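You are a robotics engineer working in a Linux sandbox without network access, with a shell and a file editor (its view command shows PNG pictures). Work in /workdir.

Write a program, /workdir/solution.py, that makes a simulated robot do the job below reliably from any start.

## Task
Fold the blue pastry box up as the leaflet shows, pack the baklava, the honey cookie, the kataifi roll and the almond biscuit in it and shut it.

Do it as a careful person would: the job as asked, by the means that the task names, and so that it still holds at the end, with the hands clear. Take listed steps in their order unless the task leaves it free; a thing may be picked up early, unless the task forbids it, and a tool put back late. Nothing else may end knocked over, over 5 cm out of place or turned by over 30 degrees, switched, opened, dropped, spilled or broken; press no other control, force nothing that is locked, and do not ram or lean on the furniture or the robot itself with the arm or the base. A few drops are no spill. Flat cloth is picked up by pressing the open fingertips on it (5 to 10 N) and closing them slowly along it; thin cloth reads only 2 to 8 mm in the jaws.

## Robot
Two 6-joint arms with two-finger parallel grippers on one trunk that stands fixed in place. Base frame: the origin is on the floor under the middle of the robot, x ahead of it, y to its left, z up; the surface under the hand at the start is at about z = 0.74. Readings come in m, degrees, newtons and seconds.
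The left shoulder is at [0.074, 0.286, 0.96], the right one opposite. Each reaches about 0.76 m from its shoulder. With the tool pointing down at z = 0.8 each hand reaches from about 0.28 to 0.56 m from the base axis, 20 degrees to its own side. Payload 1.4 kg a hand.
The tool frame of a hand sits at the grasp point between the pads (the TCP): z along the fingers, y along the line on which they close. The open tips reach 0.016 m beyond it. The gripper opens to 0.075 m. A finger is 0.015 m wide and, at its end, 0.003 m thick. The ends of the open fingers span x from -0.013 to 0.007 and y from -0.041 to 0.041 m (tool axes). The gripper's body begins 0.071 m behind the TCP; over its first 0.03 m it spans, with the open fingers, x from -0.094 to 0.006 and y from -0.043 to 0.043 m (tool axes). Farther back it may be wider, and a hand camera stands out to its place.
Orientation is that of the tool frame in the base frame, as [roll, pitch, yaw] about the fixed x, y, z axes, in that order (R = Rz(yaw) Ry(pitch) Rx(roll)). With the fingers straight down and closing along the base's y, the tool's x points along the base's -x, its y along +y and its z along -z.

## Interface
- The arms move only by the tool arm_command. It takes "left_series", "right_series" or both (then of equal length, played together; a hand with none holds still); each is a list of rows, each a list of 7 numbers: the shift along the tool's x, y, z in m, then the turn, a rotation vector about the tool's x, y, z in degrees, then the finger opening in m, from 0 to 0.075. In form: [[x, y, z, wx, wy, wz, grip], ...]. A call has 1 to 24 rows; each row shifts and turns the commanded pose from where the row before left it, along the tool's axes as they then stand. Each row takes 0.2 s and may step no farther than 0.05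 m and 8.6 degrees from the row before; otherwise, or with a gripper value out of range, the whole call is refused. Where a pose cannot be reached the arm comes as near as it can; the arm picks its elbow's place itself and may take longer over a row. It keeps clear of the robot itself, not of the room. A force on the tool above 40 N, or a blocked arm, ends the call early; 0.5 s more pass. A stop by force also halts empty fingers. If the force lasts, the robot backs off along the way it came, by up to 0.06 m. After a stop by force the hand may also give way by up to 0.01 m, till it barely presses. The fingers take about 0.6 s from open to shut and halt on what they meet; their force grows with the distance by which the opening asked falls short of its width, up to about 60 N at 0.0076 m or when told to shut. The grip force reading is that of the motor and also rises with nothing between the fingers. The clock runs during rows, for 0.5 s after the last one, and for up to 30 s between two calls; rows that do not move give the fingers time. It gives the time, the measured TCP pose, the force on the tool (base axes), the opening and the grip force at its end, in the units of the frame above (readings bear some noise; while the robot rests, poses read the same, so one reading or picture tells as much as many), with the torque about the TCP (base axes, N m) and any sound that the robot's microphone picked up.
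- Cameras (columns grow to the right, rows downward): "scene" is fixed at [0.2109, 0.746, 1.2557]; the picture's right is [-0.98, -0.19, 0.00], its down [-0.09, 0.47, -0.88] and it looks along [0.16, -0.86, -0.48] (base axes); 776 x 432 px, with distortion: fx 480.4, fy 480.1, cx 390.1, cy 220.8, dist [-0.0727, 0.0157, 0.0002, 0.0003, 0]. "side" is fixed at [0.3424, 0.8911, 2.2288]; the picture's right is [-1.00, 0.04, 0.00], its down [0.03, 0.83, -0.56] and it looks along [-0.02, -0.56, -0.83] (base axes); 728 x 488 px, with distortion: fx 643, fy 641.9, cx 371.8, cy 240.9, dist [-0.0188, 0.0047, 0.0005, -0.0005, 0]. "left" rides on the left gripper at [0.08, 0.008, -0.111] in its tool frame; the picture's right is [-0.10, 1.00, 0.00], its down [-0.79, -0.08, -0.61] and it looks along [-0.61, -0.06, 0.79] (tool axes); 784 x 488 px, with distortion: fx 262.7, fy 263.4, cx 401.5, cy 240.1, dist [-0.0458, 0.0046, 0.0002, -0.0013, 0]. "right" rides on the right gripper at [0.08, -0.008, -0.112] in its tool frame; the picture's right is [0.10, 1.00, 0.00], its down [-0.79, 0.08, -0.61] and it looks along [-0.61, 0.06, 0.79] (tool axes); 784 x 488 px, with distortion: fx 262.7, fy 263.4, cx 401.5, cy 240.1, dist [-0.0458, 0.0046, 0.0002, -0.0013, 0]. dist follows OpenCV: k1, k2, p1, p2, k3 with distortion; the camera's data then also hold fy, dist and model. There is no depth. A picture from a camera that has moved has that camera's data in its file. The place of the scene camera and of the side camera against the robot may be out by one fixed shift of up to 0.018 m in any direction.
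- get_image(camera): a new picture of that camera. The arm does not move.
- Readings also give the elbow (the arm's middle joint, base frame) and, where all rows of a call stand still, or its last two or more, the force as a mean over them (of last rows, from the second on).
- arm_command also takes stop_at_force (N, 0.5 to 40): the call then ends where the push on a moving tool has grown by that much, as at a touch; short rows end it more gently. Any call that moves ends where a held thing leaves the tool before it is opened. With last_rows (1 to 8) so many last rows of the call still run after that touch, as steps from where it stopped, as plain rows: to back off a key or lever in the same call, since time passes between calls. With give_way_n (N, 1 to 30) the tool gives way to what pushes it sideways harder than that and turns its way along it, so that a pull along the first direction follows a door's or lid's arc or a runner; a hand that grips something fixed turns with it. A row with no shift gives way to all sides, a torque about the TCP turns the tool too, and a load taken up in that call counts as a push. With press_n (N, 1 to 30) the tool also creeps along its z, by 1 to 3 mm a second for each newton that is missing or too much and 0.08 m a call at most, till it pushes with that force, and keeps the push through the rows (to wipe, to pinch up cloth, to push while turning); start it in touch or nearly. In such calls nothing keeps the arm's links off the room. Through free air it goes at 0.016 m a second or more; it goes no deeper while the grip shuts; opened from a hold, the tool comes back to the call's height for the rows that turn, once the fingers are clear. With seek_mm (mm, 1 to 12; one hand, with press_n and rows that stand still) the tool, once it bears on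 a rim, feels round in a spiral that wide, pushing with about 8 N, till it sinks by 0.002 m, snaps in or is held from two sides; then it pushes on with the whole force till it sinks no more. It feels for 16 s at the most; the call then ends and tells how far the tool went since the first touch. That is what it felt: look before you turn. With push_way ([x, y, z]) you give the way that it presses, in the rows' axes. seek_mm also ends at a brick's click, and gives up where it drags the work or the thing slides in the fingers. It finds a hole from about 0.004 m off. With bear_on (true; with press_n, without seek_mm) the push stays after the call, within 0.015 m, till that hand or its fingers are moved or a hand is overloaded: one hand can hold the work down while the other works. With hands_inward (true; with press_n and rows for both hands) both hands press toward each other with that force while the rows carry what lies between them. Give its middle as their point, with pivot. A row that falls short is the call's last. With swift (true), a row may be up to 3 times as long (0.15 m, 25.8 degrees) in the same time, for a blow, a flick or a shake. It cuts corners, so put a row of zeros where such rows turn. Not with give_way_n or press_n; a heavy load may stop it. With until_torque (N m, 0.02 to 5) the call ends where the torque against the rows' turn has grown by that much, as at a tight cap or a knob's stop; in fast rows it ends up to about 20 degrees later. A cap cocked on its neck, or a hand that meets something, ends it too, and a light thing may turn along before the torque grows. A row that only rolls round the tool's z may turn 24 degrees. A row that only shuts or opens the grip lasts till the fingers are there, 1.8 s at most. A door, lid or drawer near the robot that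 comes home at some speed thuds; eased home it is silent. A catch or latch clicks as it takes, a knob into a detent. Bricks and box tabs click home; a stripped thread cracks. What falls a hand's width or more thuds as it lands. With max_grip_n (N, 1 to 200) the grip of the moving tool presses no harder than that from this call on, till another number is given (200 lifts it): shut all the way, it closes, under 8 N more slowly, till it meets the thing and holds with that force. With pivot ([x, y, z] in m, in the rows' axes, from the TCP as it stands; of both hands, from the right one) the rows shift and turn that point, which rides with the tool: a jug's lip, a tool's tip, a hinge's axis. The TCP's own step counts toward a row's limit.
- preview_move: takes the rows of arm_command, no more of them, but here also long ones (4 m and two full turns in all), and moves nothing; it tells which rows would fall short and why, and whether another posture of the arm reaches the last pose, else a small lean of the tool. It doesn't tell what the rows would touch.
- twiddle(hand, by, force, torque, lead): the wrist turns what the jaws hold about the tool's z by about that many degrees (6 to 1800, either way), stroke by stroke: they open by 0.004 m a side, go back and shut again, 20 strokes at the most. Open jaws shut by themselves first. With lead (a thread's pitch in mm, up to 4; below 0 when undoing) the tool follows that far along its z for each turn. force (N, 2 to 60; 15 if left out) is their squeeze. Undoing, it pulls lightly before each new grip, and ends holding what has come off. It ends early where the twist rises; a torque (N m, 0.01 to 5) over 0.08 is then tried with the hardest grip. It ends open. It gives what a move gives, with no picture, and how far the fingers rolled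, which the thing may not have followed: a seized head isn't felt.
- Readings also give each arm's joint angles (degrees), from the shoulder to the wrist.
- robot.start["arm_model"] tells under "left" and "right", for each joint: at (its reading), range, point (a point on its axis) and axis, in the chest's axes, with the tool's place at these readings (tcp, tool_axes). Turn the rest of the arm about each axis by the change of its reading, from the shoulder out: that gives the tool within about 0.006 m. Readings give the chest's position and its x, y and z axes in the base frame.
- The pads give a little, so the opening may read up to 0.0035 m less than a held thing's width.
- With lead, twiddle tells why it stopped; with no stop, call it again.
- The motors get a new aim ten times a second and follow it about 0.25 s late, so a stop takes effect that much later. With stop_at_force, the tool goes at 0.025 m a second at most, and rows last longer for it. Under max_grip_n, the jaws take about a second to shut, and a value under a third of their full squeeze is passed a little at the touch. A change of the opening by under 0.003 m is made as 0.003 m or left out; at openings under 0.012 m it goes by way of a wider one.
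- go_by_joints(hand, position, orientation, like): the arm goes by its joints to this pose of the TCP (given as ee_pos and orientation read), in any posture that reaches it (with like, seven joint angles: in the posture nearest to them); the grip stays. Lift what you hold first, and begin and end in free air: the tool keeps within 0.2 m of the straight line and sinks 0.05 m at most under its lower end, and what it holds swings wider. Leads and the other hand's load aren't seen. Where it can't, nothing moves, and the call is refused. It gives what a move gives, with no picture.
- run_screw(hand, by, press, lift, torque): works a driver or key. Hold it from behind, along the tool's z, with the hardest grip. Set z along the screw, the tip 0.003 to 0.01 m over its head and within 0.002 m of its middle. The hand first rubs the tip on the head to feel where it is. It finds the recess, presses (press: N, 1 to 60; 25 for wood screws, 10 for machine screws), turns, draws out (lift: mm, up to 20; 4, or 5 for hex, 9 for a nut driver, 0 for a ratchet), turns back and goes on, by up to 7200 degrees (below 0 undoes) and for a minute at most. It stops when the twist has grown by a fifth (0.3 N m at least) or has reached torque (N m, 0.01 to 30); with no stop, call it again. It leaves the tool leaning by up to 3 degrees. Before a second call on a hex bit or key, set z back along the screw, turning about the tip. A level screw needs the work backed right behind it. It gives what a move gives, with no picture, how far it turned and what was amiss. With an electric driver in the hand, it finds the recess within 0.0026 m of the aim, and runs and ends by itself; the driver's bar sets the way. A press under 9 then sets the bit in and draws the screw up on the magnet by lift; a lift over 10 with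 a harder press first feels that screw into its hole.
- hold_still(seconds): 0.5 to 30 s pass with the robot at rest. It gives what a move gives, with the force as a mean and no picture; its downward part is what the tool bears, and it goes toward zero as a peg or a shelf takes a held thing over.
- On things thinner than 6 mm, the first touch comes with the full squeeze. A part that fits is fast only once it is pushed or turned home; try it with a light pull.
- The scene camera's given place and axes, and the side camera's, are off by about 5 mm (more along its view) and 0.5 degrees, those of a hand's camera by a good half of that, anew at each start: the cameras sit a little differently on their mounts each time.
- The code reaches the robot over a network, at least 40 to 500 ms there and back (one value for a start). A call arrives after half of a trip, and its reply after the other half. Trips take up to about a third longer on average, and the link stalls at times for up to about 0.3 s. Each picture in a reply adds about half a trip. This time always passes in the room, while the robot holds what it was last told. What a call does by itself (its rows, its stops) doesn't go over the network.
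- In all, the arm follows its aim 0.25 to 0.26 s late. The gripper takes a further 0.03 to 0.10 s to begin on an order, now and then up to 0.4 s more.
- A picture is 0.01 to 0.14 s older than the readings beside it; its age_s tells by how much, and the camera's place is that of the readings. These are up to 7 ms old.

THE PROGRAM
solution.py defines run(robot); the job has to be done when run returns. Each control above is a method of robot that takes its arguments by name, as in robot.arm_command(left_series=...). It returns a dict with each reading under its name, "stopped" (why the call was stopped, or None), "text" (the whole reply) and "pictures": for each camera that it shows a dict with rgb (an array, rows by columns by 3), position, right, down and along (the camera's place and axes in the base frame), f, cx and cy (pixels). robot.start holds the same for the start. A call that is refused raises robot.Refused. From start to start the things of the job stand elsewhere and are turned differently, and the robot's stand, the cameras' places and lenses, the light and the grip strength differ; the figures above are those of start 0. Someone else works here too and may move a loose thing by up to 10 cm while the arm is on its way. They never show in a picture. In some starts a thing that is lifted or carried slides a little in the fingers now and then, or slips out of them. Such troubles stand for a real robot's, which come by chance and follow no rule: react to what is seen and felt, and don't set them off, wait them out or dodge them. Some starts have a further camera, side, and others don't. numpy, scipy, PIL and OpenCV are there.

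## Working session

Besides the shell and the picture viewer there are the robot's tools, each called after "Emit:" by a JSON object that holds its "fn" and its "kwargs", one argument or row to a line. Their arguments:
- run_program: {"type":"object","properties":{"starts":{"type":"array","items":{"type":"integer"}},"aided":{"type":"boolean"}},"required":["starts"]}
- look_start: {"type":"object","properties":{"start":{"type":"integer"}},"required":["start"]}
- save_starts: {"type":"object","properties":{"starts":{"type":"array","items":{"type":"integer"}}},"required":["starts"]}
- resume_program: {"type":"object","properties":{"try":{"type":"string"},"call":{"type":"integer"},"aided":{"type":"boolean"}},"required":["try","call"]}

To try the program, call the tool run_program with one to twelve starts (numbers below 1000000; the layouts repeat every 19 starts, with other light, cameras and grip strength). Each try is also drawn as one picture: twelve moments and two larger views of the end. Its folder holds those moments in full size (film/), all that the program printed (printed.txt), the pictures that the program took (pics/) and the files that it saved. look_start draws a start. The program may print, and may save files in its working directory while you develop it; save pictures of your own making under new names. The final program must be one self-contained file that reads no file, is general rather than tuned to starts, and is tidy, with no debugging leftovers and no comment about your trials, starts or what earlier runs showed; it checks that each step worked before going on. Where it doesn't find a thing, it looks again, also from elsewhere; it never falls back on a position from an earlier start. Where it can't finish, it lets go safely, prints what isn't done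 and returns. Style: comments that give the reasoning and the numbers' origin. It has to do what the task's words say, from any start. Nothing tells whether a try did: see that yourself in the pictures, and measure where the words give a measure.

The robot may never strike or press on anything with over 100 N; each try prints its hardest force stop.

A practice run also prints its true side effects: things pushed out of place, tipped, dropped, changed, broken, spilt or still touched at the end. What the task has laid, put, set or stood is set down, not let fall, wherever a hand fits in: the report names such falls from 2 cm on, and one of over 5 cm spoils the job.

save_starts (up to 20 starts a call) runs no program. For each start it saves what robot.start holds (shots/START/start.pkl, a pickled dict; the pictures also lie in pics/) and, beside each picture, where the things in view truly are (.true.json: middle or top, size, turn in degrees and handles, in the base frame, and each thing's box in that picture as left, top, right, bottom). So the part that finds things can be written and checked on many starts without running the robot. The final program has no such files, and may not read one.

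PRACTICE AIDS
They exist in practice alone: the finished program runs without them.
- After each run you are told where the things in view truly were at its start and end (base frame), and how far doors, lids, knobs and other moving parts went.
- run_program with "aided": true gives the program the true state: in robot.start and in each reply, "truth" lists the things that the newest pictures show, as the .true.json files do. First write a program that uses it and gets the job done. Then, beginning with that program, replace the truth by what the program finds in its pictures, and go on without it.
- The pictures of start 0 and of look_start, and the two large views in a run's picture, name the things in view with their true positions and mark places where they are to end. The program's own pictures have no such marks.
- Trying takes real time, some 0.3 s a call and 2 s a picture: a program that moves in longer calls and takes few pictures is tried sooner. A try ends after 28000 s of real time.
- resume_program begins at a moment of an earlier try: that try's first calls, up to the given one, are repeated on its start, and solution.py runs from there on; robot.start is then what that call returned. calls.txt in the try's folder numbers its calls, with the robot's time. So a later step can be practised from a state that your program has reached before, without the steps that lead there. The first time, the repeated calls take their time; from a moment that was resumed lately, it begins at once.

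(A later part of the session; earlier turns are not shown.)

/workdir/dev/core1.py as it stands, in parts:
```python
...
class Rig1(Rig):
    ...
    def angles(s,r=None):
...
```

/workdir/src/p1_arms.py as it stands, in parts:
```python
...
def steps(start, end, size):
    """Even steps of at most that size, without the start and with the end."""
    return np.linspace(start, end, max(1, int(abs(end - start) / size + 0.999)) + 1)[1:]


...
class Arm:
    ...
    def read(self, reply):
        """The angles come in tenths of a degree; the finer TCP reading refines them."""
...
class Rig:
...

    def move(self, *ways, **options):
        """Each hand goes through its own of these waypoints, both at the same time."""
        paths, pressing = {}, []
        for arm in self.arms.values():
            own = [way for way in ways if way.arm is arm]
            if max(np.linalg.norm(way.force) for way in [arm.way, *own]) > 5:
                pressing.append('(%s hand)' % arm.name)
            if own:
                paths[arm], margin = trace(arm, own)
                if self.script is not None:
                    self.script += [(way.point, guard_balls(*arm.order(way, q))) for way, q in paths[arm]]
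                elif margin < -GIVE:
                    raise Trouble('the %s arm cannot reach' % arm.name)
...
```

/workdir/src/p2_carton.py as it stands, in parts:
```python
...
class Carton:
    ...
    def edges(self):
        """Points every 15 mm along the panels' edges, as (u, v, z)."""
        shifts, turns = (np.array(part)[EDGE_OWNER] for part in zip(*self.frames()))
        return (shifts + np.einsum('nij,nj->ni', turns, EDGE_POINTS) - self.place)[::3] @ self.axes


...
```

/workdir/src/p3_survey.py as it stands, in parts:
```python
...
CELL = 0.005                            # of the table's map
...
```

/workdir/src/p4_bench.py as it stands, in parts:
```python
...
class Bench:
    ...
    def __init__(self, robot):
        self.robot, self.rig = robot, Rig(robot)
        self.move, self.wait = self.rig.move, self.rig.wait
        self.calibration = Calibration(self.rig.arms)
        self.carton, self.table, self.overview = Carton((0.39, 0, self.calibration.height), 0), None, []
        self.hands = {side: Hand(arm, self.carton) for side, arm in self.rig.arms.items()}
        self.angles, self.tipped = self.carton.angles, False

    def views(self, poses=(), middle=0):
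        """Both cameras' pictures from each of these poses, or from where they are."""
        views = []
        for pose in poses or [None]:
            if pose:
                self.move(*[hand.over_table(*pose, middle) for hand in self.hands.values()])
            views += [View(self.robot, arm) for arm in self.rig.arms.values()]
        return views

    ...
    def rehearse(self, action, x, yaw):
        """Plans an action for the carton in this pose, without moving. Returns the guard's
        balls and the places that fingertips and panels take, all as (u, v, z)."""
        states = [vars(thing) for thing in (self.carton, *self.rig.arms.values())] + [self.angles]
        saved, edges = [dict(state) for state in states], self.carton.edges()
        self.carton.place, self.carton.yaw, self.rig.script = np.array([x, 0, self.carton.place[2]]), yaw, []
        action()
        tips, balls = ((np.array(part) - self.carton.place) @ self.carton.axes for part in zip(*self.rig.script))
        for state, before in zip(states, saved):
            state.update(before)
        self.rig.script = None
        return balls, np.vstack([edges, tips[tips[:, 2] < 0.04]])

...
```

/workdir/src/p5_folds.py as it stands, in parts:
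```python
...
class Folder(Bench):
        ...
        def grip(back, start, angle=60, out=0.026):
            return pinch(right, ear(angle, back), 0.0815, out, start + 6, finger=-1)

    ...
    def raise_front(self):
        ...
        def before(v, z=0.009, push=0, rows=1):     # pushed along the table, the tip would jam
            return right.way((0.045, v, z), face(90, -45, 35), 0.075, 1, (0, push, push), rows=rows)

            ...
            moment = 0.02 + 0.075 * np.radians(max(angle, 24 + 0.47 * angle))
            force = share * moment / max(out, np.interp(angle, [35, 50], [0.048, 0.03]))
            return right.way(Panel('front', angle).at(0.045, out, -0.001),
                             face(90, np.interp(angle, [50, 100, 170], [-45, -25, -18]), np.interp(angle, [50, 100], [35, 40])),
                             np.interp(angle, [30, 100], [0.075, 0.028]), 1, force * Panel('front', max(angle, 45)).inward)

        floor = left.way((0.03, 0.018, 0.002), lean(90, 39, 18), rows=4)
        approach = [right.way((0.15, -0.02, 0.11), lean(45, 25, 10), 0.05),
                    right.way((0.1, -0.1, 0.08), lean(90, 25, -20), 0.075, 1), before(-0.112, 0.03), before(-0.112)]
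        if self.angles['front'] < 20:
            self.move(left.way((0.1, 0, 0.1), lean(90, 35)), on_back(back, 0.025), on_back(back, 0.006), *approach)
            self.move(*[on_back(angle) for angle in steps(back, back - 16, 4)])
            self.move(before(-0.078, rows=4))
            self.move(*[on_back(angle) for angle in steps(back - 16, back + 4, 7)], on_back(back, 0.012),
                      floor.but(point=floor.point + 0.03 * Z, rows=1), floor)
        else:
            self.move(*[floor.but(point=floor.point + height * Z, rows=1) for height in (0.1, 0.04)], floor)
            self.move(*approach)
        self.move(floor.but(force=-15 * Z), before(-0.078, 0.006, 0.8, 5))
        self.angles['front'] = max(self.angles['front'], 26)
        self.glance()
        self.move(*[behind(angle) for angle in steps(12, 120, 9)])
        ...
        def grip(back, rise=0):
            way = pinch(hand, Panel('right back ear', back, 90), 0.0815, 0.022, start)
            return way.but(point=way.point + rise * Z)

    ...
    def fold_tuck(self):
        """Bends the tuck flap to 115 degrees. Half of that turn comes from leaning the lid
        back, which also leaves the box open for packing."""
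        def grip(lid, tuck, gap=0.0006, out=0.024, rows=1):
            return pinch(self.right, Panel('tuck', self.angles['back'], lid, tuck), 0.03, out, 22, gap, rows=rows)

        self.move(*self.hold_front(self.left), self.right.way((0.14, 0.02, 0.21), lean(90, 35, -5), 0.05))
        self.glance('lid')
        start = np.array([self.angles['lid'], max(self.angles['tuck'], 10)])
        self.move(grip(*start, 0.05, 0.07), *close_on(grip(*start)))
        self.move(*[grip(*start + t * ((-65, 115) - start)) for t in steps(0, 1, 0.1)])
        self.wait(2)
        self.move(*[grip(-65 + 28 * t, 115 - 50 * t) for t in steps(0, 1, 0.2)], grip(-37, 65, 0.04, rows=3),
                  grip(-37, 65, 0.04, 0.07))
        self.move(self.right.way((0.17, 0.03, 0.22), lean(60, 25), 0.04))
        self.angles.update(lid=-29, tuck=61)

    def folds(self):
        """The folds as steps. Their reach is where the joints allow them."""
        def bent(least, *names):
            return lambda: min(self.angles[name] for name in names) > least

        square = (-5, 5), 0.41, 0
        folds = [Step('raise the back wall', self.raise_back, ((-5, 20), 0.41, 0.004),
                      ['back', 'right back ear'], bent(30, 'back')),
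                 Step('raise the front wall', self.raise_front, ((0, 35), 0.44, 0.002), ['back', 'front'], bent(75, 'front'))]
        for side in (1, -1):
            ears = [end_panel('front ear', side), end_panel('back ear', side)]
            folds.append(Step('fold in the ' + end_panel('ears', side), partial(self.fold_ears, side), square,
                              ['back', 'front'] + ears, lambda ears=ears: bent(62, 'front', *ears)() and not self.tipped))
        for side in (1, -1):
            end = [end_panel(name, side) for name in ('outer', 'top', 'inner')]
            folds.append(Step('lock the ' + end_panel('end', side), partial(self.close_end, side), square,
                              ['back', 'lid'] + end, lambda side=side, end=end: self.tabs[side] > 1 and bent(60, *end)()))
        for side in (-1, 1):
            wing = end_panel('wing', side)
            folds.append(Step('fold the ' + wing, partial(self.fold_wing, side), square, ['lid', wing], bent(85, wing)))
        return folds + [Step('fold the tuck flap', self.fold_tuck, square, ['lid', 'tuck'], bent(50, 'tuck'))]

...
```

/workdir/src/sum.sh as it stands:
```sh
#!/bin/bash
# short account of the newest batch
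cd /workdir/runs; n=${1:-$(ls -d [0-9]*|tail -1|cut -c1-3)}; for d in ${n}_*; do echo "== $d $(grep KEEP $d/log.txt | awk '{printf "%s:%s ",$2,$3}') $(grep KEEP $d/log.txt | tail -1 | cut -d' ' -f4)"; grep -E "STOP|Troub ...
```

View /workdir/v/a.png

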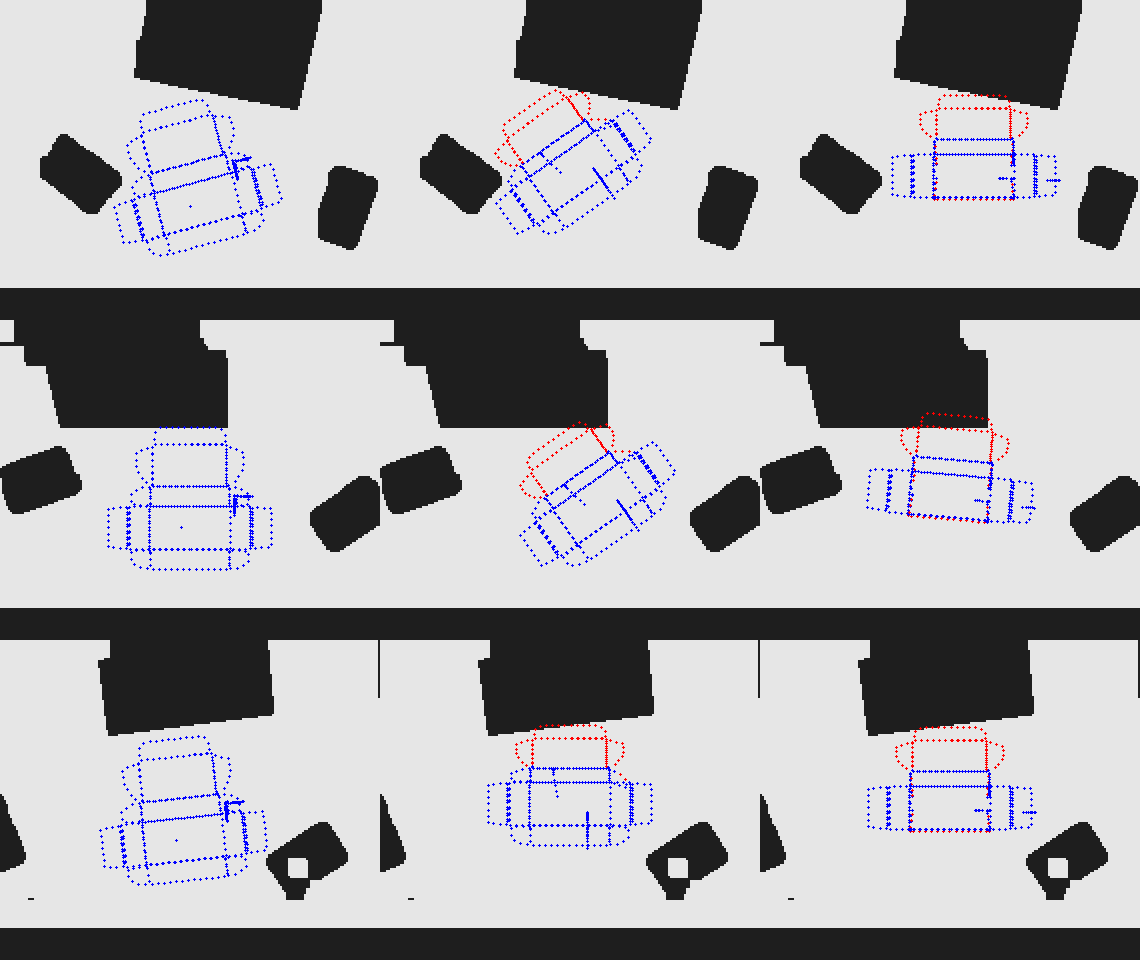

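```bash
cd /workdir/src; cat > ed.py <<'E'
def sub(f,a,b):
    s=open(f).read(); assert s.count(a)==1,(f,a[:60],s.count(a)); open(f,'w').write(s.replace(a,b))
def block(f,a,b,new):
    s=open(f).read(); i=s.index(a); j=s.index(b,i+1) if b else len(s); open(f,'w').write(s[:i]+new+s[j:])
P1,P2,P3,P4,P5,P6,P7='p1_arms.py p2_carton.py p3_survey.py p4_bench.py p5_folds.py p6_pastries.py p7_pack.py'.split()
E
python3 - <<'E'
from ed import *
sub(P4,"        self.move, self.wait = self.rig.move, self.rig.wait\n","        self.wait, self.shapes = self.rig.wait, []\n")
sub(P4,"    def views(self",'''    def move(self, *ways, **options):
        self.shapes.append(self.carton.edges())
        self.rig.move(*ways, **options)

    def views(self''')
sub(P4,"saved, edges = [dict(state) for state in states], self.carton.edges()","saved, self.shapes = [dict(state) for state in states], []")
sub(P4,"return balls, np.vstack([edges, tips[tips[:, 2] < 0.04]])","return balls, np.unique(np.round(np.vstack([*self.shapes, tips[tips[:, 2] < 0.04]]) / CELL), axis=0) * CELL")
sub(P5,"""            self.move(before(-0.078, rows=4))
""","""            self.angles['floor'] = 15
            self.move(before(-0.078, rows=4))
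            self.angles['floor'] = 0
""")
sub(P5,"before(-0.112, 0.03), before(-0.112)]","before(-0.11, 0.03), before(-0.11)]")
sub(P5,"((0, 35), 0.44, 0.002)","((0, 40), 0.44, 0.002)")
sub(P5,"""        self.move(*[grip(*start + t * ((-65, 115) - start)) for t in steps(0, 1, 0.1)])
""","""        self.move(*[grip(*start + t * ((-65, 115) - start)) for t in steps(0, 1, 0.1)])
        self.angles.update(lid=-65, tuck=115)
""")
E
python3 t21.py 0,1,4 087_start0 087_start4 087_start1 087_start2 | cut -c1-260; ./go.sh
```

```text
087_start0 [292, -43, 13]
  0:[290, -20, 15] c20 t12 | 1:[350, -10, 35] c19 t12 | 2:[360, -60, 0] c17 t12 | 3:[360, -60, 0] c17 t6 | 4:[360, -60, 0] c17 t3 | 5:[360, -60, 0] c17 t5 | 6:[390, 0, 0] c70 t77 | 7:[390, 0, 0] c70 t78 | 8:[390, 0, 0] c40 t78 | 9:[390, 0, 0] c70 t50 | 10:[390
087_start4 [253, 3, 22]
  0:[280, 0, 0] c-5 t5 | 1:[320, 0, 40] c3 t0 | 2:[340, -60, 5] c18 t8 | 3:[350, 0, -5] c3 t9 | 4:[360, 0, -5] c-6 t5 | 5:[360, 0, -5] c57 t4 | 6:[360, 0, -5] c105 t48 | 7:[360, 0, -5] c105 t37 | 8:[360, 0, -5] c37 t44 | 9:[360, 0, -5] c88 t19 | 10:[360, 0, -5
087_start1 [301, 15, 6]
  0:[301, 15, 6] c18 t31 | 1:[350, -10, 35] c18 t13 | 2:[390, -10, 0] c17 t36 | 3:[390, -10, 0] c17 t33 | 4:[390, -10, 0] c17 t30 | 5:[390, -10, 0] c118 t33 | 6:[390, -10, 0] c118 t74 | 7:[390, -10, 0] c118 t76 | 8:[390, -10, 0] c57 t78 | 9:[390, -10, 0] c109 
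087_start2 [380, -6, 6]
  0:[380, -6, 6] c44 t103 | 1:[390, 0, 0] c83 t5 | 2:[390, 0, 0] c85 t44 | 3:[390, 0, 0] c85 t31 | 4:[390, 0, 0] c85 t31 | 5:[390, 0, 0] c77 t31 | 6:[390, 0, 0] c185 t72 | 7:[390, 0, 0] c190 t75 | 8:[390, 0, 0] c149 t75 | 9:[390, 0, 0] c190 t50 | 10:[390, 0, 0
```

Emit:
{"fn": "run_program", "kwargs": {
  "starts": [0,3,4,18],
  "aided": true
}}

```text
start 0: the program ran to its end; ended at 704 s after 460 calls; force stops 1, the hardest at 40 N; side effects: none; picture: runs/089_start0/film.png
truly, at the start (base frame, m): blue pastry box middle [0.27, -0.106, 0.741], turned -91.0 degrees; baklava middle [0.339, 0.242, 0.759], turned -33.0 degrees; blue pastry box inside top [0.274, -0.107, 0.742], turned -91.0 degrees; honey cookie middle [0.385, 0.302, 0.759], turned -40.0 degrees; kataifi roll middle [0.322, -0.395, 0.76], turned 66.0 degrees; almond biscuit middle [0.25, -0.37, 0.76], turned 73.0 degrees; blue pastry box left wall top middle [0.273, 0.047, 0.741], turned to -0.0 degrees (shut 90.0, open 0.0); blue pastry box left outer wall middle [0.273, 0.019, 0.741], turned to -0.0 degrees (shut 90.0, open 0.0); blue pastry box left inner wall middle [0.274, 0.074, 0.741], turned to -0.0 degrees (shut 90.0, open 0.0); blue pastry box left front ear middle [0.196, 0.017, 0.741], turned to 0.0 degrees (shut 90.0, open 0.0); blue pastry box left back ear middle [0.35, 0.014, 0.741], turned to -0.0 degrees (shut 90.0, open 0.0); blue pastry box left lid wing middle [0.43, 0.001, 0.741], turned to -0.0 degrees (shut 90.0, open 0.0); blue pastry box front wall middle [0.192, -0.105, 0.741], turned to 0.0 degrees (shut 90.0, open 0.0); blue pastry box back wall middle [0.349, -0.108, 0.741], turned to -0.0 degrees (shut 90.0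, open 0.0); blue pastry box right wall top middle [0.268, -0.26, 0.741], turned to -0.0 degrees (shut 90.0, open 0.0); blue pastry box right outer wall middle [0.268, -0.232, 0.741], turned to -0.0 degrees (shut 90.0, open 0.0)
truly, at the end (base frame, m): blue pastry box middle [0.412, -0.053, 0.741], turned -90.0 degrees; baklava middle [0.339, 0.242, 0.759], turned -33.0 degrees; blue pastry box inside top [0.416, -0.053, 0.742], turned -90.0 degrees; honey cookie middle [0.385, 0.302, 0.759], turned -40.0 degrees; kataifi roll middle [0.339, -0.37, 0.759], turned 48.0 degrees; almond biscuit middle [0.279, -0.328, 0.759], turned 55.0 degrees; blue pastry box right lid wing middle [0.448, -0.143, 0.846], turned to 97.4 degrees (shut 90.0, open 0.0); blue pastry box left lid wing middle [0.448, 0.038, 0.846], turned to 96.9 degrees (shut 90.0, open 0.0); blue pastry box right wall top middle [0.412, -0.151, 0.791], turned to 89.4 degrees (shut 90.0, open 0.0); blue pastry box left wall top middle [0.412, 0.046, 0.791], turned to 91.2 degrees (shut 90.0, open 0.0); blue pastry box right outer wall middle [0.412, -0.154, 0.766], turned to 89.5 degrees (shut 90.0, open 0.0); blue pastry box right inner wall middle [0.412, -0.149, 0.767], turned to 90.5 degrees (shut 90.0, open 0.0); blue pastry box left front ear middle [0.382, 0.046, 0.765], turned to 89.5 degrees (shut 90.0, open 0.0); blue pastry box left outer wall middle [0.412, 0.048, 0.766], turned to 89.5 degrees (shut 90.0, open 0.0); blue pastry box left inner wall middle [0.412, 0.044, 0.766], turned to 88.6 degrees (shut 90.0, open 0.0); blue pastry box right back ear middle [0.443, -0.151, 0.764], turned to 89.5 degrees (shut 90.0, open 0.0)
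truly, parts that move: blue pastry box left wall top turns from 90 (shut) to 0 (open) degrees: -0 at the start, -0.9 to 102.6 on the way, 91.2 at the end; blue pastry box left outer wall turns from 90 (shut) to 0 (open) degrees: -0 at the start, -1.3 to 90.5 on the way, 89.5 at the end; blue pastry box left inner wall turns from 90 (shut) to 0 (open) degrees: -0 at the start, -0.2 to 107.8 on the way, 88.6 at the end; blue pastry box left front ear turns from 90 (shut) to 0 (open) degrees: 0 at the start, -27 to 172 on the way, 89.5 at the end; blue pastry box left back ear turns from 90 (shut) to 0 (open) degrees: -0 at the start, -0.9 to 172 on the way, 89.5 at the end; blue pastry box left lid wing turns from 90 (shut) to 0 (open) degrees: -0 at the start, -0 to 172 on the way, 96.9 at the end; blue pastry box front wall turns from 90 (shut) to 0 (open) degrees: 0 at the start, 0 to 148.8 on the way, 89.5 at the end; blue pastry box back wall turns from 90 (shut) to 0 (open) degrees: -0 at the start, -0 to 90.7 on the way, 89.4 at the end

start 3: the program ran to its end; ended at 687 s after 419 calls; force stops 1, the hardest at 40 N; side effects: none; picture: runs/089_start3/film.png
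truly, at the start (base frame, m): blue pastry box middle [0.409, 0.01, 0.741], turned -125.0 degrees; baklava middle [0.655, 0.378, 0.759], turned 178.0 degrees; blue pastry box inside top [0.413, 0.007, 0.742], turned -125.0 degrees; honey cookie middle [0.647, 0.303, 0.759], turned 171.0 degrees; kataifi roll middle [0.51, -0.361, 0.759], turned 81.0 degrees; almond biscuit middle [0.434, -0.355, 0.759], turned 88.0 degrees; blue pastry box right inner wall middle [0.305, -0.137, 0.741], turned to 0.0 degrees (shut 90.0, open 0.0); blue pastry box right back ear middle [0.401, -0.134, 0.741], turned to 0.0 degrees (shut 90.0, open 0.0); blue pastry box right wall top middle [0.32, -0.115, 0.741], turned to 0.0 degrees (shut 90.0, open 0.0); blue pastry box right outer wall middle [0.336, -0.093, 0.741], turned to 0.0 degrees (shut 90.0, open 0.0); blue pastry box right lid wing middle [0.474, -0.172, 0.741], turned to 0.0 degrees (shut 90.0, open 0.0); blue pastry box right front ear middle [0.276, -0.045, 0.741], turned to -0.0 degrees (shut 90.0, open 0.0); brass thumb nut middle [0.32, 0.535, 0.752], turned -90.0 degrees; blue pastry box back wall middle [0.473, -0.036, 0.741], turned to -0.0 degrees (shut 90.0, open 0.0); brass thumb nut middle [0.32, 0.6, 0.752], turned -90.0 degrees; blue pastry box lid middle [0.536, -0.081, 0.741], turned to -0.0 degrees (shut 90.0, open 0.0)
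truly, at the end (base frame, m): blue pastry box middle [0.398, -0.003, 0.741], turned -90.0 degrees; baklava middle [0.41, 0.019, 0.756], turned 180.0 degrees; blue pastry box inside top [0.402, -0.003, 0.742], turned -90.0 degrees; honey cookie middle [0.384, 0.062, 0.756], turned 180.0 degrees; kataifi roll middle [0.413, -0.024, 0.756], turned -1.0 degrees; almond biscuit middle [0.381, -0.067, 0.756], turned 0.0 degrees; blue pastry box left wall top middle [0.398, 0.096, 0.791], turned to 89.1 degrees (shut 90.0, open 0.0); blue pastry box right wall top middle [0.398, -0.102, 0.791], turned to 89.5 degrees (shut 90.0, open 0.0); blue pastry box left front ear middle [0.367, 0.096, 0.765], turned to 90.0 degrees (shut 90.0, open 0.0); blue pastry box left outer wall middle [0.398, 0.098, 0.766], turned to 89.5 degrees (shut 90.0, open 0.0); blue pastry box right front ear middle [0.368, -0.101, 0.765], turned to 89.5 degrees (shut 90.0, open 0.0); blue pastry box left lid wing middle [0.397, 0.088, 0.771], turned to 96.9 degrees (shut 90.0, open 0.0); blue pastry box right outer wall middle [0.398, -0.104, 0.766], turned to 89.5 degrees (shut 90.0, open 0.0); blue pastry box left inner wall middle [0.398, 0.093, 0.767], turned to 90.1 degrees (shut 90.0, open 0.0); blue pastry box right lid wing middle [0.397, -0.093, 0.771], turned to 98.6 degrees (shut 90.0, open 0.0); blue pastry box right inner wall middle [0.398, -0.099, 0.767], turned to 89.7 degrees (shut 90.0, open 0.0)
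truly, parts that move: blue pastry box right inner wall turns from 90 (shut) to 0 (open) degrees: 0 at the start, 0 to 107.2 on the way, 89.7 at the end; blue pastry box right back ear turns from 90 (shut) to 0 (open) degrees: 0 at the start, 0 to 172 on the way, 89.5 at the end; blue pastry box right wall top turns from 90 (shut) to 0 (open) degrees: 0 at the start, -0.1 to 102.4 on the way, 89.5 at the end; blue pastry box right outer wall turns from 90 (shut) to 0 (open) degrees: 0 at the start, 0 to 90.5 on the way, 89.5 at the end; blue pastry box right lid wing turns from 90 (shut) to 0 (open) degrees: 0 at the start, -1.3 to 172 on the way, 98.6 at the end; blue pastry box right front ear turns from 90 (shut) to 0 (open) degrees: -0 at the start, -37.2 to 172 on the way, 89.5 at the end; blue pastry box back wall turns from 90 (shut) to 0 (open) degrees: -0 at the start, -0 to 91.5 on the way, 91.3 at the end; blue pastry box lid turns from 90 (shut) to 0 (open) degrees: -0 at the start, -56.9 to 91 on the way, 91 at the end

start 4: the program ran to its end; ended at 985 s after 655 calls; force stops 2, the hardest at 40 N; side effects: none; picture: runs/089_start4/film.png
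truly, at the start (base frame, m): blue pastry box middle [0.271, 0.035, 0.741], turned -62.0 degrees; baklava middle [0.423, 0.322, 0.759], turned 22.0 degrees; blue pastry box inside top [0.274, 0.037, 0.742], turned -62.0 degrees; honey cookie middle [0.4, 0.395, 0.759], turned 15.0 degrees; kataifi roll middle [0.283, -0.375, 0.759], turned -153.0 degrees; almond biscuit middle [0.323, -0.439, 0.759], turned -146.0 degrees; blue pastry box left lid wing middle [0.358, 0.207, 0.741], turned to 0.0 degrees (shut 90.0, open 0.0); blue pastry box left back ear middle [0.281, 0.179, 0.741], turned to 0.0 degrees (shut 90.0, open 0.0); blue pastry box lid middle [0.408, 0.109, 0.741], turned to -0.0 degrees (shut 90.0, open 0.0); blue pastry box back wall middle [0.34, 0.072, 0.741], turned to -0.0 degrees (shut 90.0, open 0.0); blue pastry box tuck flap middle [0.474, 0.143, 0.741], turned to -0.0 degrees (shut 90.0, open 0.0); blue pastry box left outer wall middle [0.211, 0.146, 0.741], turned to 0.0 degrees (shut 90.0, open 0.0); blue pastry box left wall top middle [0.199, 0.171, 0.741], turned to 0.0 degrees (shut 90.0, open 0.0); blue pastry box right front ear middle [0.26, -0.108, 0.741], turned to -0.0 degrees (shut 90.0, open 0.0); blue pastry box left inner wall middle [0.186, 0.194, 0.741], turned to 0.0 degrees (shut 90.0, open 0.0); oblong sweet dish middle [0.411, 0.358, 0.745], turned 18.0 degrees
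truly, at the end (base frame, m): blue pastry box middle [0.286, -0.009, 0.741], turned -87.0 degrees; baklava middle [0.31, 0.015, 0.756], turned 3.0 degrees; blue pastry box inside top [0.29, -0.009, 0.742], turned -87.0 degrees; honey cookie middle [0.308, 0.056, 0.756], turned 3.0 degrees; kataifi roll middle [0.313, -0.028, 0.756], turned -177.0 degrees; almond biscuit middle [0.315, -0.07, 0.756], turned -177.0 degrees; blue pastry box left lid wing middle [0.295, 0.081, 0.832], turned to 98.1 degrees (shut 90.0, open 0.0); blue pastry box right lid wing middle [0.306, -0.098, 0.832], turned to 96.9 degrees (shut 90.0, open 0.0); blue pastry box right wall top middle [0.292, -0.108, 0.791], turned to 88.2 degrees (shut 90.0, open 0.0); blue pastry box left wall top middle [0.28, 0.089, 0.791], turned to 89.0 degrees (shut 90.0, open 0.0); blue pastry box right outer wall middle [0.292, -0.11, 0.766], turned to 89.5 degrees (shut 90.0, open 0.0); blue pastry box left back ear middle [0.311, 0.091, 0.765], turned to 89.6 degrees (shut 90.0, open 0.0); blue pastry box right inner wall middle [0.291, -0.105, 0.767], turned to 91.1 degrees (shut 90.0, open 0.0); blue pastry box left outer wall middle [0.28, 0.092, 0.766], turned to 89.5 degrees (shut 90.0, open 0.0); blue pastry box right back ear middle [0.322, -0.106, 0.765], turned to 89.6 degrees (shut 90.0, open 0.0); blue pastry box left inner wall middle [0.281, 0.087, 0.767], turned to 90.2 degrees (shut 90.0, open 0.0)
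truly, parts that move: blue pastry box left lid wing turns from 90 (shut) to 0 (open) degrees: 0 at the start, -1.3 to 172 on the way, 98.1 at the end; blue pastry box left back ear turns from 90 (shut) to 0 (open) degrees: 0 at the start, -1.5 to 172 on the way, 89.6 at the end; blue pastry box lid turns from 90 (shut) to 0 (open) degrees: -0 at the start, -56.1 to 59.8 on the way, 14.4 at the end; blue pastry box back wall turns from 90 (shut) to 0 (open) degrees: -0 at the start, -0 to 91.1 on the way, 88.5 at the end; blue pastry box tuck flap turns from 90 (shut) to 0 (open) degrees: -0 at the start, -1.4 to 110.1 on the way, 49.2 at the end; blue pastry box left outer wall turns from 90 (shut) to 0 (open) degrees: 0 at the start, -0.1 to 90.6 on the way, 89.5 at the end; blue pastry box left wall top turns from 90 (shut) to 0 (open) degrees: 0 at the start, -2.1 to 101.3 on the way, 89 at the end; blue pastry box right front ear turns from 90 (shut) to 0 (open) degrees: -0 at the start, -25.8 to 172 on the way, 89.5 at the end

start 18: the program ran to its end; ended at 516 s after 333 calls; force stops 0; side effects: none; picture: runs/089_start18/film.png
truly, at the start (base frame, m): blue pastry box middle [0.408, -0.043, 0.741], turned -97.0 degrees; baklava middle [0.404, 0.317, 0.759], turned -5.0 degrees; blue pastry box inside top [0.412, -0.043, 0.742], turned -97.0 degrees; honey cookie middle [0.416, 0.392, 0.759], turned -12.0 degrees; kataifi roll middle [0.54, -0.393, 0.759], turned -2.0 degrees; almond biscuit middle [0.536, -0.318, 0.759], turned 5.0 degrees; blue pastry box right front ear middle [0.316, -0.153, 0.741], turned to -0.0 degrees (shut 90.0, open 0.0); blue pastry box right outer wall middle [0.392, -0.168, 0.741], turned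 to 0.0 degrees (shut 90.0, open 0.0); blue pastry box front wall middle [0.331, -0.033, 0.741], turned to 0.0 degrees (shut 90.0, open 0.0); blue pastry box right wall top middle [0.388, -0.195, 0.741], turned to 0.0 degrees (shut 90.0, open 0.0); blue pastry box left front ear middle [0.348, 0.088, 0.741], turned to -0.0 degrees (shut 90.0, open 0.0); blue pastry box right inner wall middle [0.385, -0.221, 0.741], turned to 0.0 degrees (shut 90.0, open 0.0); blue pastry box right back ear middle [0.469, -0.173, 0.741], turned to 0.0 degrees (shut 90.0, open 0.0); blue pastry box left outer wall middle [0.424, 0.082, 0.741], turned to 0.0 degrees (shut 90.0, open 0.0); blue pastry box left wall top middle [0.428, 0.109, 0.741], turned to 0.0 degrees (shut 90.0, open 0.0); blue pastry box back wall middle [0.486, -0.053, 0.741], turned to -0.0 degrees (shut 90.0, open 0.0)
truly, at the end (base frame, m): blue pastry box middle [0.402, 0.002, 0.741], turned -87.0 degrees; baklava middle [0.404, 0.317, 0.759], turned -5.0 degrees; blue pastry box inside top [0.406, 0.002, 0.742], turned -87.0 degrees; honey cookie middle [0.416, 0.392, 0.759], turned -12.0 degrees; kataifi roll middle [0.54, -0.393, 0.759], turned -2.0 degrees; almond biscuit middle [0.536, -0.318, 0.759], turned 5.0 degrees; blue pastry box left lid wing middle [0.434, 0.094, 0.846], turned to 97.7 degrees (shut 90.0, open 0.0); blue pastry box right lid wing middle [0.444, -0.086, 0.846], turned to 98.2 degrees (shut 90.0, open 0.0); blue pastry box left wall top middle [0.396, 0.101, 0.791], turned to 90.0 degrees (shut 90.0, open 0.0); blue pastry box right wall top middle [0.408, -0.097, 0.791], turned to 90.5 degrees (shut 90.0, open 0.0); blue pastry box left outer wall middle [0.396, 0.103, 0.766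], turned to 89.5 degrees (shut 90.0, open 0.0); blue pastry box left front ear middle [0.366, 0.099, 0.765], turned to 89.5 degrees (shut 90.0, open 0.0); blue pastry box left inner wall middle [0.396, 0.098, 0.766], turned to 89.8 degrees (shut 90.0, open 0.0); blue pastry box right front ear middle [0.377, -0.098, 0.765], turned to 89.6 degrees (shut 90.0, open 0.0); blue pastry box right outer wall middle [0.408, -0.099, 0.766], turned to 89.5 degrees (shut 90.0, open 0.0); blue pastry box right inner wall middle [0.407, -0.094, 0.766], turned to 89.3 degrees (shut 90.0, open 0.0)
truly, parts that move: blue pastry box right front ear turns from 90 (shut) to 0 (open) degrees: -0 at the start, -33.3 to 172 on the way, 89.6 at the end; blue pastry box right outer wall turns from 90 (shut) to 0 (open) degrees: 0 at the start, 0 to 90.5 on the way, 89.5 at the end; blue pastry box front wall turns from 90 (shut) to 0 (open) degrees: 0 at the start, 0 to 151.3 on the way, 89.5 at the end; blue pastry box right wall top turns from 90 (shut) to 0 (open) degrees: 0 at the start, -0.3 to 102 on the way, 90.5 at the end; blue pastry box left front ear turns from 90 (shut) to 0 (open) degrees: -0 at the start, -33.3 to 172 on the way, 89.5 at the end; blue pastry box right inner wall turns from 90 (shut) to 0 (open) degrees: 0 at the start, 0 to 107.2 on the way, 89.3 at the end; blue pastry box right back ear turns from 90 (shut) to 0 (open) degrees: 0 at the start, 0 to 172 on the way, 89.5 at the end; blue pastry box left outer wall turns from 90 (shut) to 0 (open) degrees: 0 at the start, -0.1 to 90.5 on the way, 89.5 at the end
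```

```bash
cd /workdir/src; ./sum.sh 089 12; for s in 0 18; do tail -12 ../runs/089_start$s/log.txt | cut -c1-170; done
```

```text
== 089_start0 0:65 1:122 2:182 3:238 4:271 5:315 6:375 7:395 8:415  t=652
  STOP 316 stopped in row 16 (right hand): the force on the tool passed its limit at 40 N (the readings are from after th
Trouble: a move was stopped
  STOP 326 stopped in row 16 (right hand): the arm was blocked (forearm on something outside); the commanded pose is now 
Trouble: a move was stopped
 NOFIT4 346 m820/65 at [390, -60] 0.0 err [-1, -5] -1.4  
 NOFIT4 346 m820/65 at [390, -60] 0.0 err [-1, -5] -1.4  
 NOFIT4 346 m820/65 at [390, -60] 0.0 err [-1, -5] -1.4  
Trouble: the hands do not reach the carton
Trouble: the hands do not reach the carton
Trouble: the hands do not reach the carton
Trouble: the hands do not reach the carton
Trouble: the hands do not reach the carton
== 089_start18 0:52 1:87 2:119 3:151 4:184 5:219 6:248 7:268 8:288  t=464
Trouble: the hands do not reach the carton
Trouble: the hands do not reach the carton
Trouble: the hands do not reach the carton
Trouble: the hands do not reach the carton
Trouble: the hands do not reach the carton
    raise Trouble('it did not take in five tries')
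<run_path>.Trouble: it did not take in five tries
== 089_start3 0:63 1:98 2:133 3:166 4:198 5:234 6:263 7:283 8:303 9:321 10:341 11:361 12:381 13:401 14:419  t=687
  STOP 224 stopped in row 2 (right hand): the force on the tool passed its limit at 40 N (the readings are from after the
== 089_start4 0:65 1:113 2:198 3:280 4:324 5:397 6:440 7:460 8:480 9:498 10:518 11:538 12:581 13:601  t=911
  STOP 213 stopped in row 8 (right hand): the force on the tool passed its limit at 40 N (the readings are from after the
  STOP 399 stopped in row 7 (left hand): the force on the tool passed its limit at 40 N (the readings are from after the 
  STOP 428 stopped in row 1 (left hand): the held thing left the tool; the commanded pose is now the measured one
  STOP 544 stopped in row 3 (right hand): the held thing left the tool; the commanded pose is now the measured one
Trouble: a move was stopped
 NOFIT4 619 m117/183 at [376, 4] 1.8 err [96, 5] -3.3  li89 tu90/49 rt72/88 rbe83/90 rw90/97 lw90/98
Trouble: the hands do not reach the carton
Trouble: the hands do not reach the carton
Trouble: the hands do not reach the carton
Trouble: the hands do not reach the carton
    raise Trouble('it did not take in five tries')
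<run_path>.Trouble: it did not take in five tries
 look4 460 m851/9 at [406, -55] -0.2 err [0, 0] 0.2  rt82/89 lt83/91
back (most recent call last):
  File "solution.py", line 1875, in run
    go(b,int(FROM[1]) if FROM else 0,LAST_STEP)
    ~~^^^^^^^^^^^^^^^^^^^^^^^^^^^^^^^^^^^^^^^^^
  File "solution.py", line 1868, in go
    if first<=i<=last: keep(b,str(i)); say('#',step.name); b.attempt(step)
                                                           ~~~~~~~~~^^^^^^
  File "solution.py", line 1473, in attempt
    raise Trouble('it did not take in five tries')
<run_path>.Trouble: it did not take in five tries

 look4 333 m863/3 at [413, -6] 2.5 err [0, 0] 0.1  rt75/90 rfe97/90
back (most recent call last):
  File "solution.py", line 1875, in run
    go(b,int(FROM[1]) if FROM else 0,LAST_STEP)
    ~~^^^^^^^^^^^^^^^^^^^^^^^^^^^^^^^^^^^^^^^^^
  File "solution.py", line 1868, in go
    if first<=i<=last: keep(b,str(i)); say('#',step.name); b.attempt(step)
                                                           ~~~~~~~~~^^^^^^
  File "solution.py", line 1473, in attempt
    raise Trouble('it did not take in five tries')
<run_path>.Trouble: it did not take in five tries
```

```bash
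cd /workdir/runs; cut -c1-150 089_start0/log.txt | sed -n '1,/KEEP 6/p' | grep -v look2; echo; cut -c1-150 089_start18/log.txt | sed -n '1,/KEEP 6/p'
```

```text
 cal 10 [264, -106, 741] -1.4 ([-6, 0, 1], np.float64(-0.6))
 slid 8 to [290, -30] 10.0 goal [290, -30, 10]
 look4 29 m783/10 at [292, -44] 8.3 err [0, 1] 0.2  
 slid 1 to [290, -30] 10.0 goal [290, -30, 10]
 look4 41 m777/10 at [293, -31] 9.3 err [-1, 0] 0.1  
 cal 26 [293, -32, 742] 9.3 ([-6, -1, 2], np.float64(-0.5))
KEEP 0 65 t=71
# raise the back wall
 slid 1 to [290, -30] 10.0 goal [290, -30, 10]
 look4 77 m784/10 at [293, -32] 9.3 err [0, 0] -0.1  
 slid 1 to [290, -30] 10.0 goal [290, -30, 10]
 look4 86 m788/10 at [293, -32] 9.3 err [0, 0] -0.0  
 look4 122 m687/17 at [294, -33] 9.5 err [0, 0] 0.1  
KEEP 1 122 t=164
# raise the front wall
 slid 6 to [350, -10] 35.0 goal [350, -10, 35]
 look4 134 m685/13 at [342, -14] 26.5 err [0, 0] 0.1  
 slid 2 to [350, -10] 35.0 goal [350, -10, 35]
 look4 146 m684/12 at [353, -9] 33.1 err [0, 0] 0.2  
 slid 1 to [350, -10] 35.0 goal [350, -10, 35]
 look4 158 m687/12 at [352, -10] 33.9 err [0, 0] 0.4  
 look4 182 m766/12 at [358, -12] 34.6 err [0, 0] 0.3  fr87/87 rfe-8/-11 lfe-10/-11
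KEEP 2 182 t=259
# fold in the right ears
 slid 7 to [350, -60] 0.0 goal [350, -60, 0]
 look4 194 m733/19 at [362, -58] 7.2 err [0, 0] 0.0  
 slid 1 to [350, -60] 0.0 goal [350, -60, 0]
 look4 206 m726/21 at [356, -62] -0.4 err [-1, 0] 0.3  
 look4 238 m773/19 at [356, -62] -0.6 err [0, 0] -0.2  rbe90/90
KEEP 3 238 t=360
# fold in the left ears
 look4 271 m815/18 at [356, -62] -0.0 err [0, 0] 0.3  rfe94/100 lfe95/101 lbe90/90
KEEP 4 271 t=426
# lock the right end
 slid 1 to [360, -50] 0.0 goal [360, -50, 0]
 look4 280 m801/18 at [361, -51] 0.2 err [0, 0] -0.0  rfe94/100 lfe95/101
   305 ['heard: click, click']
 look4 315 m852/9 at [362, -50] -0.6 err [0, 0] -0.1  ro90/90 rt90/90 ri90/90
KEEP 5 315 t=490
# lock the left end
  STOP 316 stopped in row 16 (right hand): the force on the tool passed its limit at 40 N (the readings are from after th
Trouble: a move was stopped
 look4 325 m877/11 at [368, -51] 2.5 err [0, 0] 0.0  
  STOP 326 stopped in row 16 (right hand): the arm was blocked (forearm on something outside); the commanded pose is now 
Trouble: a move was stopped
 look4 335 m885/11 at [370, -51] 3.7 err [0, 0] 0.2  
 slid 2 to [390, -60] 0.0 goal [390, -60, 0]
 NOFIT4 346 m820/65 at [390, -60] 0.0 err [-1, -5] -1.4  
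 NOFIT4 346 m820/65 at [390, -60] 0.0 err [-1, -5] -1.4  
 NOFIT4 346 m820/65 at [390, -60] 0.0 err [-1, -5] -1.4  
 look4 346 m905/22 at [390, -55] 1.6 err [-1, 0] 0.2  tu36 rfe84/89
   365 ['heard: click, click']
 look4 375 m946/27 at [401, -55] -0.3 err [0, 0] 0.1  lo89/90 lt87/92 li90/89
KEEP 6 375 t=580

 cal 10 [419, -51, 739] -8.3 ([11, -8, -1], np.float64(-1.1))
 slid 5 to [390, 0] 0.0 goal [390, 0, 0]
 look4 28 m842/14 at [401, -7] -1.7 err [1, -1] 0.1  
 cal 26 [399, -6, 739] -1.5 ([11, -8, -1], np.float64(-0.8))
KEEP 0 52 t=52
# raise the back wall
 look2 56 m235/9 at [400, -8] -1.7 err [1, -2] -0.2  
 look2 65 m205/9 at [400, -6] -1.5 err [1, 1] 0.1  ba24/24 rbe31/43
 look2 71 m202/12 at [399, -7] -1.8 err [1, 1] -0.0  ba37/36 rbe30/45
 look2 77 m193/12 at [400, -7] -1.7 err [1, 0] -0.1  rbe30/50
 look4 87 m732/13 at [399, -7] -1.7 err [1, 0] -0.2  
KEEP 1 87 t=114
# raise the front wall
 slid 1 to [400, 0] 0.0 goal [400, 0, 0]
 look4 96 m730/13 at [402, -1] 0.1 err [0, 0] -0.2  
 look2 103 m227/10 at [402, -1] 0.2 err [1, 0] -0.1  fr25/24
 look2 106 m251/32 at [405, -1] 1.9 err [-1, 3] -0.3  fr117/117
 look4 119 m794/13 at [408, -4] 2.3 err [1, 1] 0.0  fr89 rfe-1/-15 lfe-0/-15
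KEEP 2 119 t=167
# fold in the right ears
 look2 124 m249/8 at [407, -3] 2.0 err [-1, 1] -0.3  rfe-1/-15 lfe-9/-15
 look2 130 m207/7 at [408, -3] 2.2 err [1, 2] -0.1  fr88/74 rfe95 lfe-6/-14
 look4 151 m827/9 at [409, -4] 2.2 err [1, 0] -0.1  rbe90/90 lfe-14/-14
KEEP 3 151 t=232
# fold in the left ears
 look2 156 m272/4 at [409, -4] 2.5 err [0, 1] 0.3  
 look2 163 m211/9 at [409, -4] 2.4 err [0, 0] 0.2  fr88/71 lfe95
 look4 184 m903/6 at [409, -2] 2.7 err [0, 1] -0.3  lfe95/101 lbe90/90
KEEP 4 184 t=298
# lock the right end
 look2 188 m261/13 at [410, -3] 2.8 err [1, 1] -0.1  lfe95/101
 look2 195 m322/10 at [409, -3] 2.4 err [0, 0] -0.1  ba90/91
 look2 204 m281/7 at [410, -3] 2.5 err [0, 0] -0.0  ro47 rt11/19 ri12/1
   209 ['heard: click, click']
 look4 219 m896/3 at [409, -6] 2.5 err [-1, 0] 0.4  ro90/90 rt89/91 ri90/90
KEEP 5 219 t=349
# lock the left end
 look2 224 m327/4 at [410, -3] 2.5 err [0, 1] 0.0  rfe96/90
 look2 233 m313/3 at [410, -5] 2.2 err [0, 1] -0.2  rfe96/90 lo47 lt4/18 li18/1
   238 ['heard: click, click']
 look4 248 m887/2 at [411, -6] 2.5 err [0, 0] 0.0  rfe96/90 lo89/90 lt91/90 li90/90
KEEP 6 248 t=389
```

```bash
cd /workdir/runs; cut -c1-170 089_start4/log.txt | grep -v "look2" | head -120
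```

```text
 cal 10 [263, 43, 740] 29.8 ([-8, 8, 0], np.float64(1.7))
 slid 12 to [270, -80] 5.0 goal [270, -80, 5]
 look4 29 m742/13 at [278, -63] 8.7 err [1, -1] 0.2  
 slid 6 to [280, 0] 0.0 goal [280, 0, 0]
 look4 41 m765/14 at [282, -12] 1.8 err [1, -1] 0.1  
 cal 26 [282, -12, 742] 1.8 ([-5, 8, 2], np.float64(1.8))
KEEP 0 65 t=74
# raise the back wall
 slid 1 to [280, 0] 0.0 goal [280, 0, 0]
 look4 77 m759/14 at [278, 0] -0.2 err [-1, 0] 0.0  
 look4 113 m671/13 at [277, 1] -0.6 err [-1, -1] 0.0  
KEEP 1 113 t=151
# raise the front wall
 slid 8 to [310, 0] 40.0 goal [310, 0, 40]
 look4 126 m678/14 at [273, -2] 9.8 err [0, -1] -0.0  ba34
 slid 6 to [310, 0] 40.0 goal [310, 0, 40]
 look4 138 m670/13 at [288, -1] 18.3 err [0, -1] 0.3  
 slid 4 to [310, 0] 40.0 goal [310, 0, 40]
 look4 150 m655/14 at [301, -2] 29.6 err [-1, -1] -0.1  
 slid 2 to [320, 0] 40.0 goal [320, 0, 40]
 look4 162 m654/13 at [318, 0] 37.0 err [-1, -1] 0.1  
 slid 1 to [330, 0] 40.0 goal [330, 0, 40]
 look4 174 m650/14 at [335, 1] 40.4 err [0, -1] -0.2  
 look4 198 m746/15 at [342, 3] 42.0 err [-1, -1] 0.1  fr86/87 rfe-10/-10 lfe-9/-10
KEEP 2 198 t=285
# fold in the right ears
 slid 9 to [340, -50] 5.0 goal [340, -50, 5]
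 look4 211 m752/12 at [393, -24] 30.0 err [-1, -1] 0.1  ba45
  STOP 213 stopped in row 8 (right hand): the force on the tool passed its limit at 40 N (the readings are from after the
 slid 5 to [340, -60] 5.0 goal [340, -60, 5]
 look4 224 m700/14 at [360, -55] 13.4 err [-1, 0] 0.1  
 slid 2 to [340, -50] 5.0 goal [340, -50, 5]
 look4 236 m784/12 at [346, -49] 8.1 err [-1, 0] 0.1  
 slid 1 to [340, -50] 5.0 goal [340, -50, 5]
 look4 248 m796/13 at [342, -50] 6.7 err [-1, -1] -0.1  
 look4 280 m831/13 at [342, -51] 6.4 err [-1, -1] -0.0  rbe90
KEEP 3 280 t=425
# fold in the left ears
 slid 5 to [350, 0] -5.0 goal [350, 0, -5]
 look4 292 m801/11 at [350, -12] -2.7 err [0, 0] -0.3  
 look4 324 m813/9 at [350, -11] -2.1 err [-1, -1] 0.1  lbe89/90
KEEP 4 324 t=509
# lock the right end
 slid 9 to [360, -100] -5.0 goal [360, -100, -5]
 look4 337 m881/12 at [365, -88] -5.6 err [-2, -1] -0.3  
 slid 9 to [360, 0] -5.0 goal [360, 0, -5]
 look4 350 m866/7 at [372, -18] -4.5 err [-1, 0] 0.1  
 slid 2 to [360, 0] -5.0 goal [360, 0, -5]
 look4 362 m880/9 at [362, -3] -5.1 err [-1, 0] 0.0  
   387 ['heard: click, click']
 look4 397 m906/5 at [361, -2] -5.7 err [0, 0] 0.2  ro89/90 rt90/90 ri90/90
KEEP 5 397 t=618
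# lock the left end
  STOP 399 stopped in row 7 (left hand): the force on the tool passed its limit at 40 N (the readings are from after the 
 slid 3 to [390, 0] 0.0 goal [390, 0, 0]
 look4 410 m861/6 at [374, 2] 2.6 err [-1, 0] 0.1  
  STOP 428 stopped in row 1 (left hand): the held thing left the tool; the commanded pose is now the measured one
   430 ['heard: click, click']
 look4 440 m876/6 at [375, 4] 2.3 err [-1, 0] -0.2  lo89/90 lt90/90 li90/91
KEEP 6 440 t=678
# fold the left wing
 look4 460 m873/7 at [376, 5] 2.0 err [-1, 0] 0.0  lw95/98
KEEP 7 460 t=714
# fold the right wing
 look4 480 m834/3 at [376, 4] 1.7 err [-1, -1] 0.1  rw95/97
KEEP 8 480 t=750
# fold the tuck flap
 look4 498 m838/16 at [376, 4] 1.9 err [-1, -1] 0.1  li-28 tu60
KEEP 9 498 t=778
# pack the baklava
 find5 498 kat [-1, 3] 1 c0.80 | alm [1, 2] -2 c0.45 | ?[198, -331] 59 c0.09
 find5 498 hon [-2, -2] 1 c0.83 | bak [0, 0] 0 c0.80 | ?[400, 252] -168 c0.31 | ?[236, 581] -174 c0.13
 listed alm [332, -428] hon [380, 404] bak [407, 334] kat [288, -364]
 plan [407, 334] yaw 24 tool 24 pitch 28 gap 56 haz 0.00
 find1 501 bak [5, 3] -1 c0.43
 find1 509 bak [-2, -1] 0 c0.93
 in box baklava [-24, 18, 16] -1 0
 look4 518 m853/17 at [376, 5] 1.8 err [-1, 0] 0.1  rt82/88
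KEEP 10 518 t=806
# pack the honey cookie
 plan [380, 404] yaw 19 tool 19 pitch 28 gap 56 haz 0.00
 find1 521 hon [-3, -2] 2 c0.76
 find1 529 hon [-1, -2] 4 c0.63
 in box honey cookie [-64, -12, 16] -2 0
 look4 538 m842/17 at [376, 4] 1.8 err [-1, -1] -0.0  rt80/88
KEEP 11 538 t=831
# pack the kataifi roll
 plan [288, -364] yaw 30 tool 30 pitch 10 gap 56 haz 0.00
 find1 541 kat [1, 3] -1 c0.57
  STOP 544 stopped in row 3 (right hand): the held thing left the tool; the commanded pose is now the measured one
Trouble: a move was stopped
 look4 554 m844/18 at [376, 4] 1.8 err [-1, -1] 0.0  rt77/88
 find3 561 kat [-1, 1] 0 c0.78 | alm [1, 2] -7 c0.50
 plan [288, -363] yaw 38 tool 38 pitch 20 gap 56 haz 0.00
 find1 564 kat [1, 2] 0 c0.45
 find1 572 kat [-4, 2] 0 c0.91
 in box kataifi roll [21, 16, 16] 1 0
 look4 581 m818/18 at [376, 4] 1.8 err [-1, -1] 0.2  rt74/88 rfe96/90
KEEP 12 581 t=885
# pack the almond biscuit
 plan [332, -428] yaw 33 tool 33 pitch 28 gap 56 haz 0.00
 find1 584 alm [5, 5] -11 c0.30
 find1 592 alm [1, 3] -8 c0.46
 in box almond biscuit [63, -18, 16] 0 0
 look4 601 m863/17 at [376, 4] 1.8 err [-1, -1] 0.2  rt72/88 rfe96/90
KEEP 13 601 t=911
# shut the lid
 NOFIT4 619 m117/183 at [376, 4] 1.8 err [96, 5] -3.3  li89 tu90/49 rt72/88 rbe83/90 rw90/97 lw90/98
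 look4 619 m480/31 at [280, -2] 5.3 err [-1, -1] 0.3  li24 tu90/49 rt72/88 rw90/97 lw91/98
Trouble: the hands do not reach the carton
 look4 628 m723/17 at [281, -2] 5.2 err [0, 0] 0.1  tu88/49 rt71/88 rw90/97 lw90/98
Trouble: the hands do not reach the carton
 look4 637 m738/15 at [280, -1] 5.2 err [0, 0] 0.1  rt70/88 rw90/97 lw90/98
Trouble: the hands do not reach the carton
 look4 646 m727/15 at [280, -2] 5.2 err [0, -1] 0.1  rt70/88 rbe84/90 rw90/97 lw90/98
Trouble: the hands do not reach the carton
 look4 655 m722/17 at [280, -2] 5.2 err [0, 0] 0.1  rt69/88 rbe84/90 rw90/97 lw90/98
back (most recent call last):
  File "solution.py", line 1875, in run
    go(b,int(FROM[1]) if FROM else 0,LAST_STEP)
```

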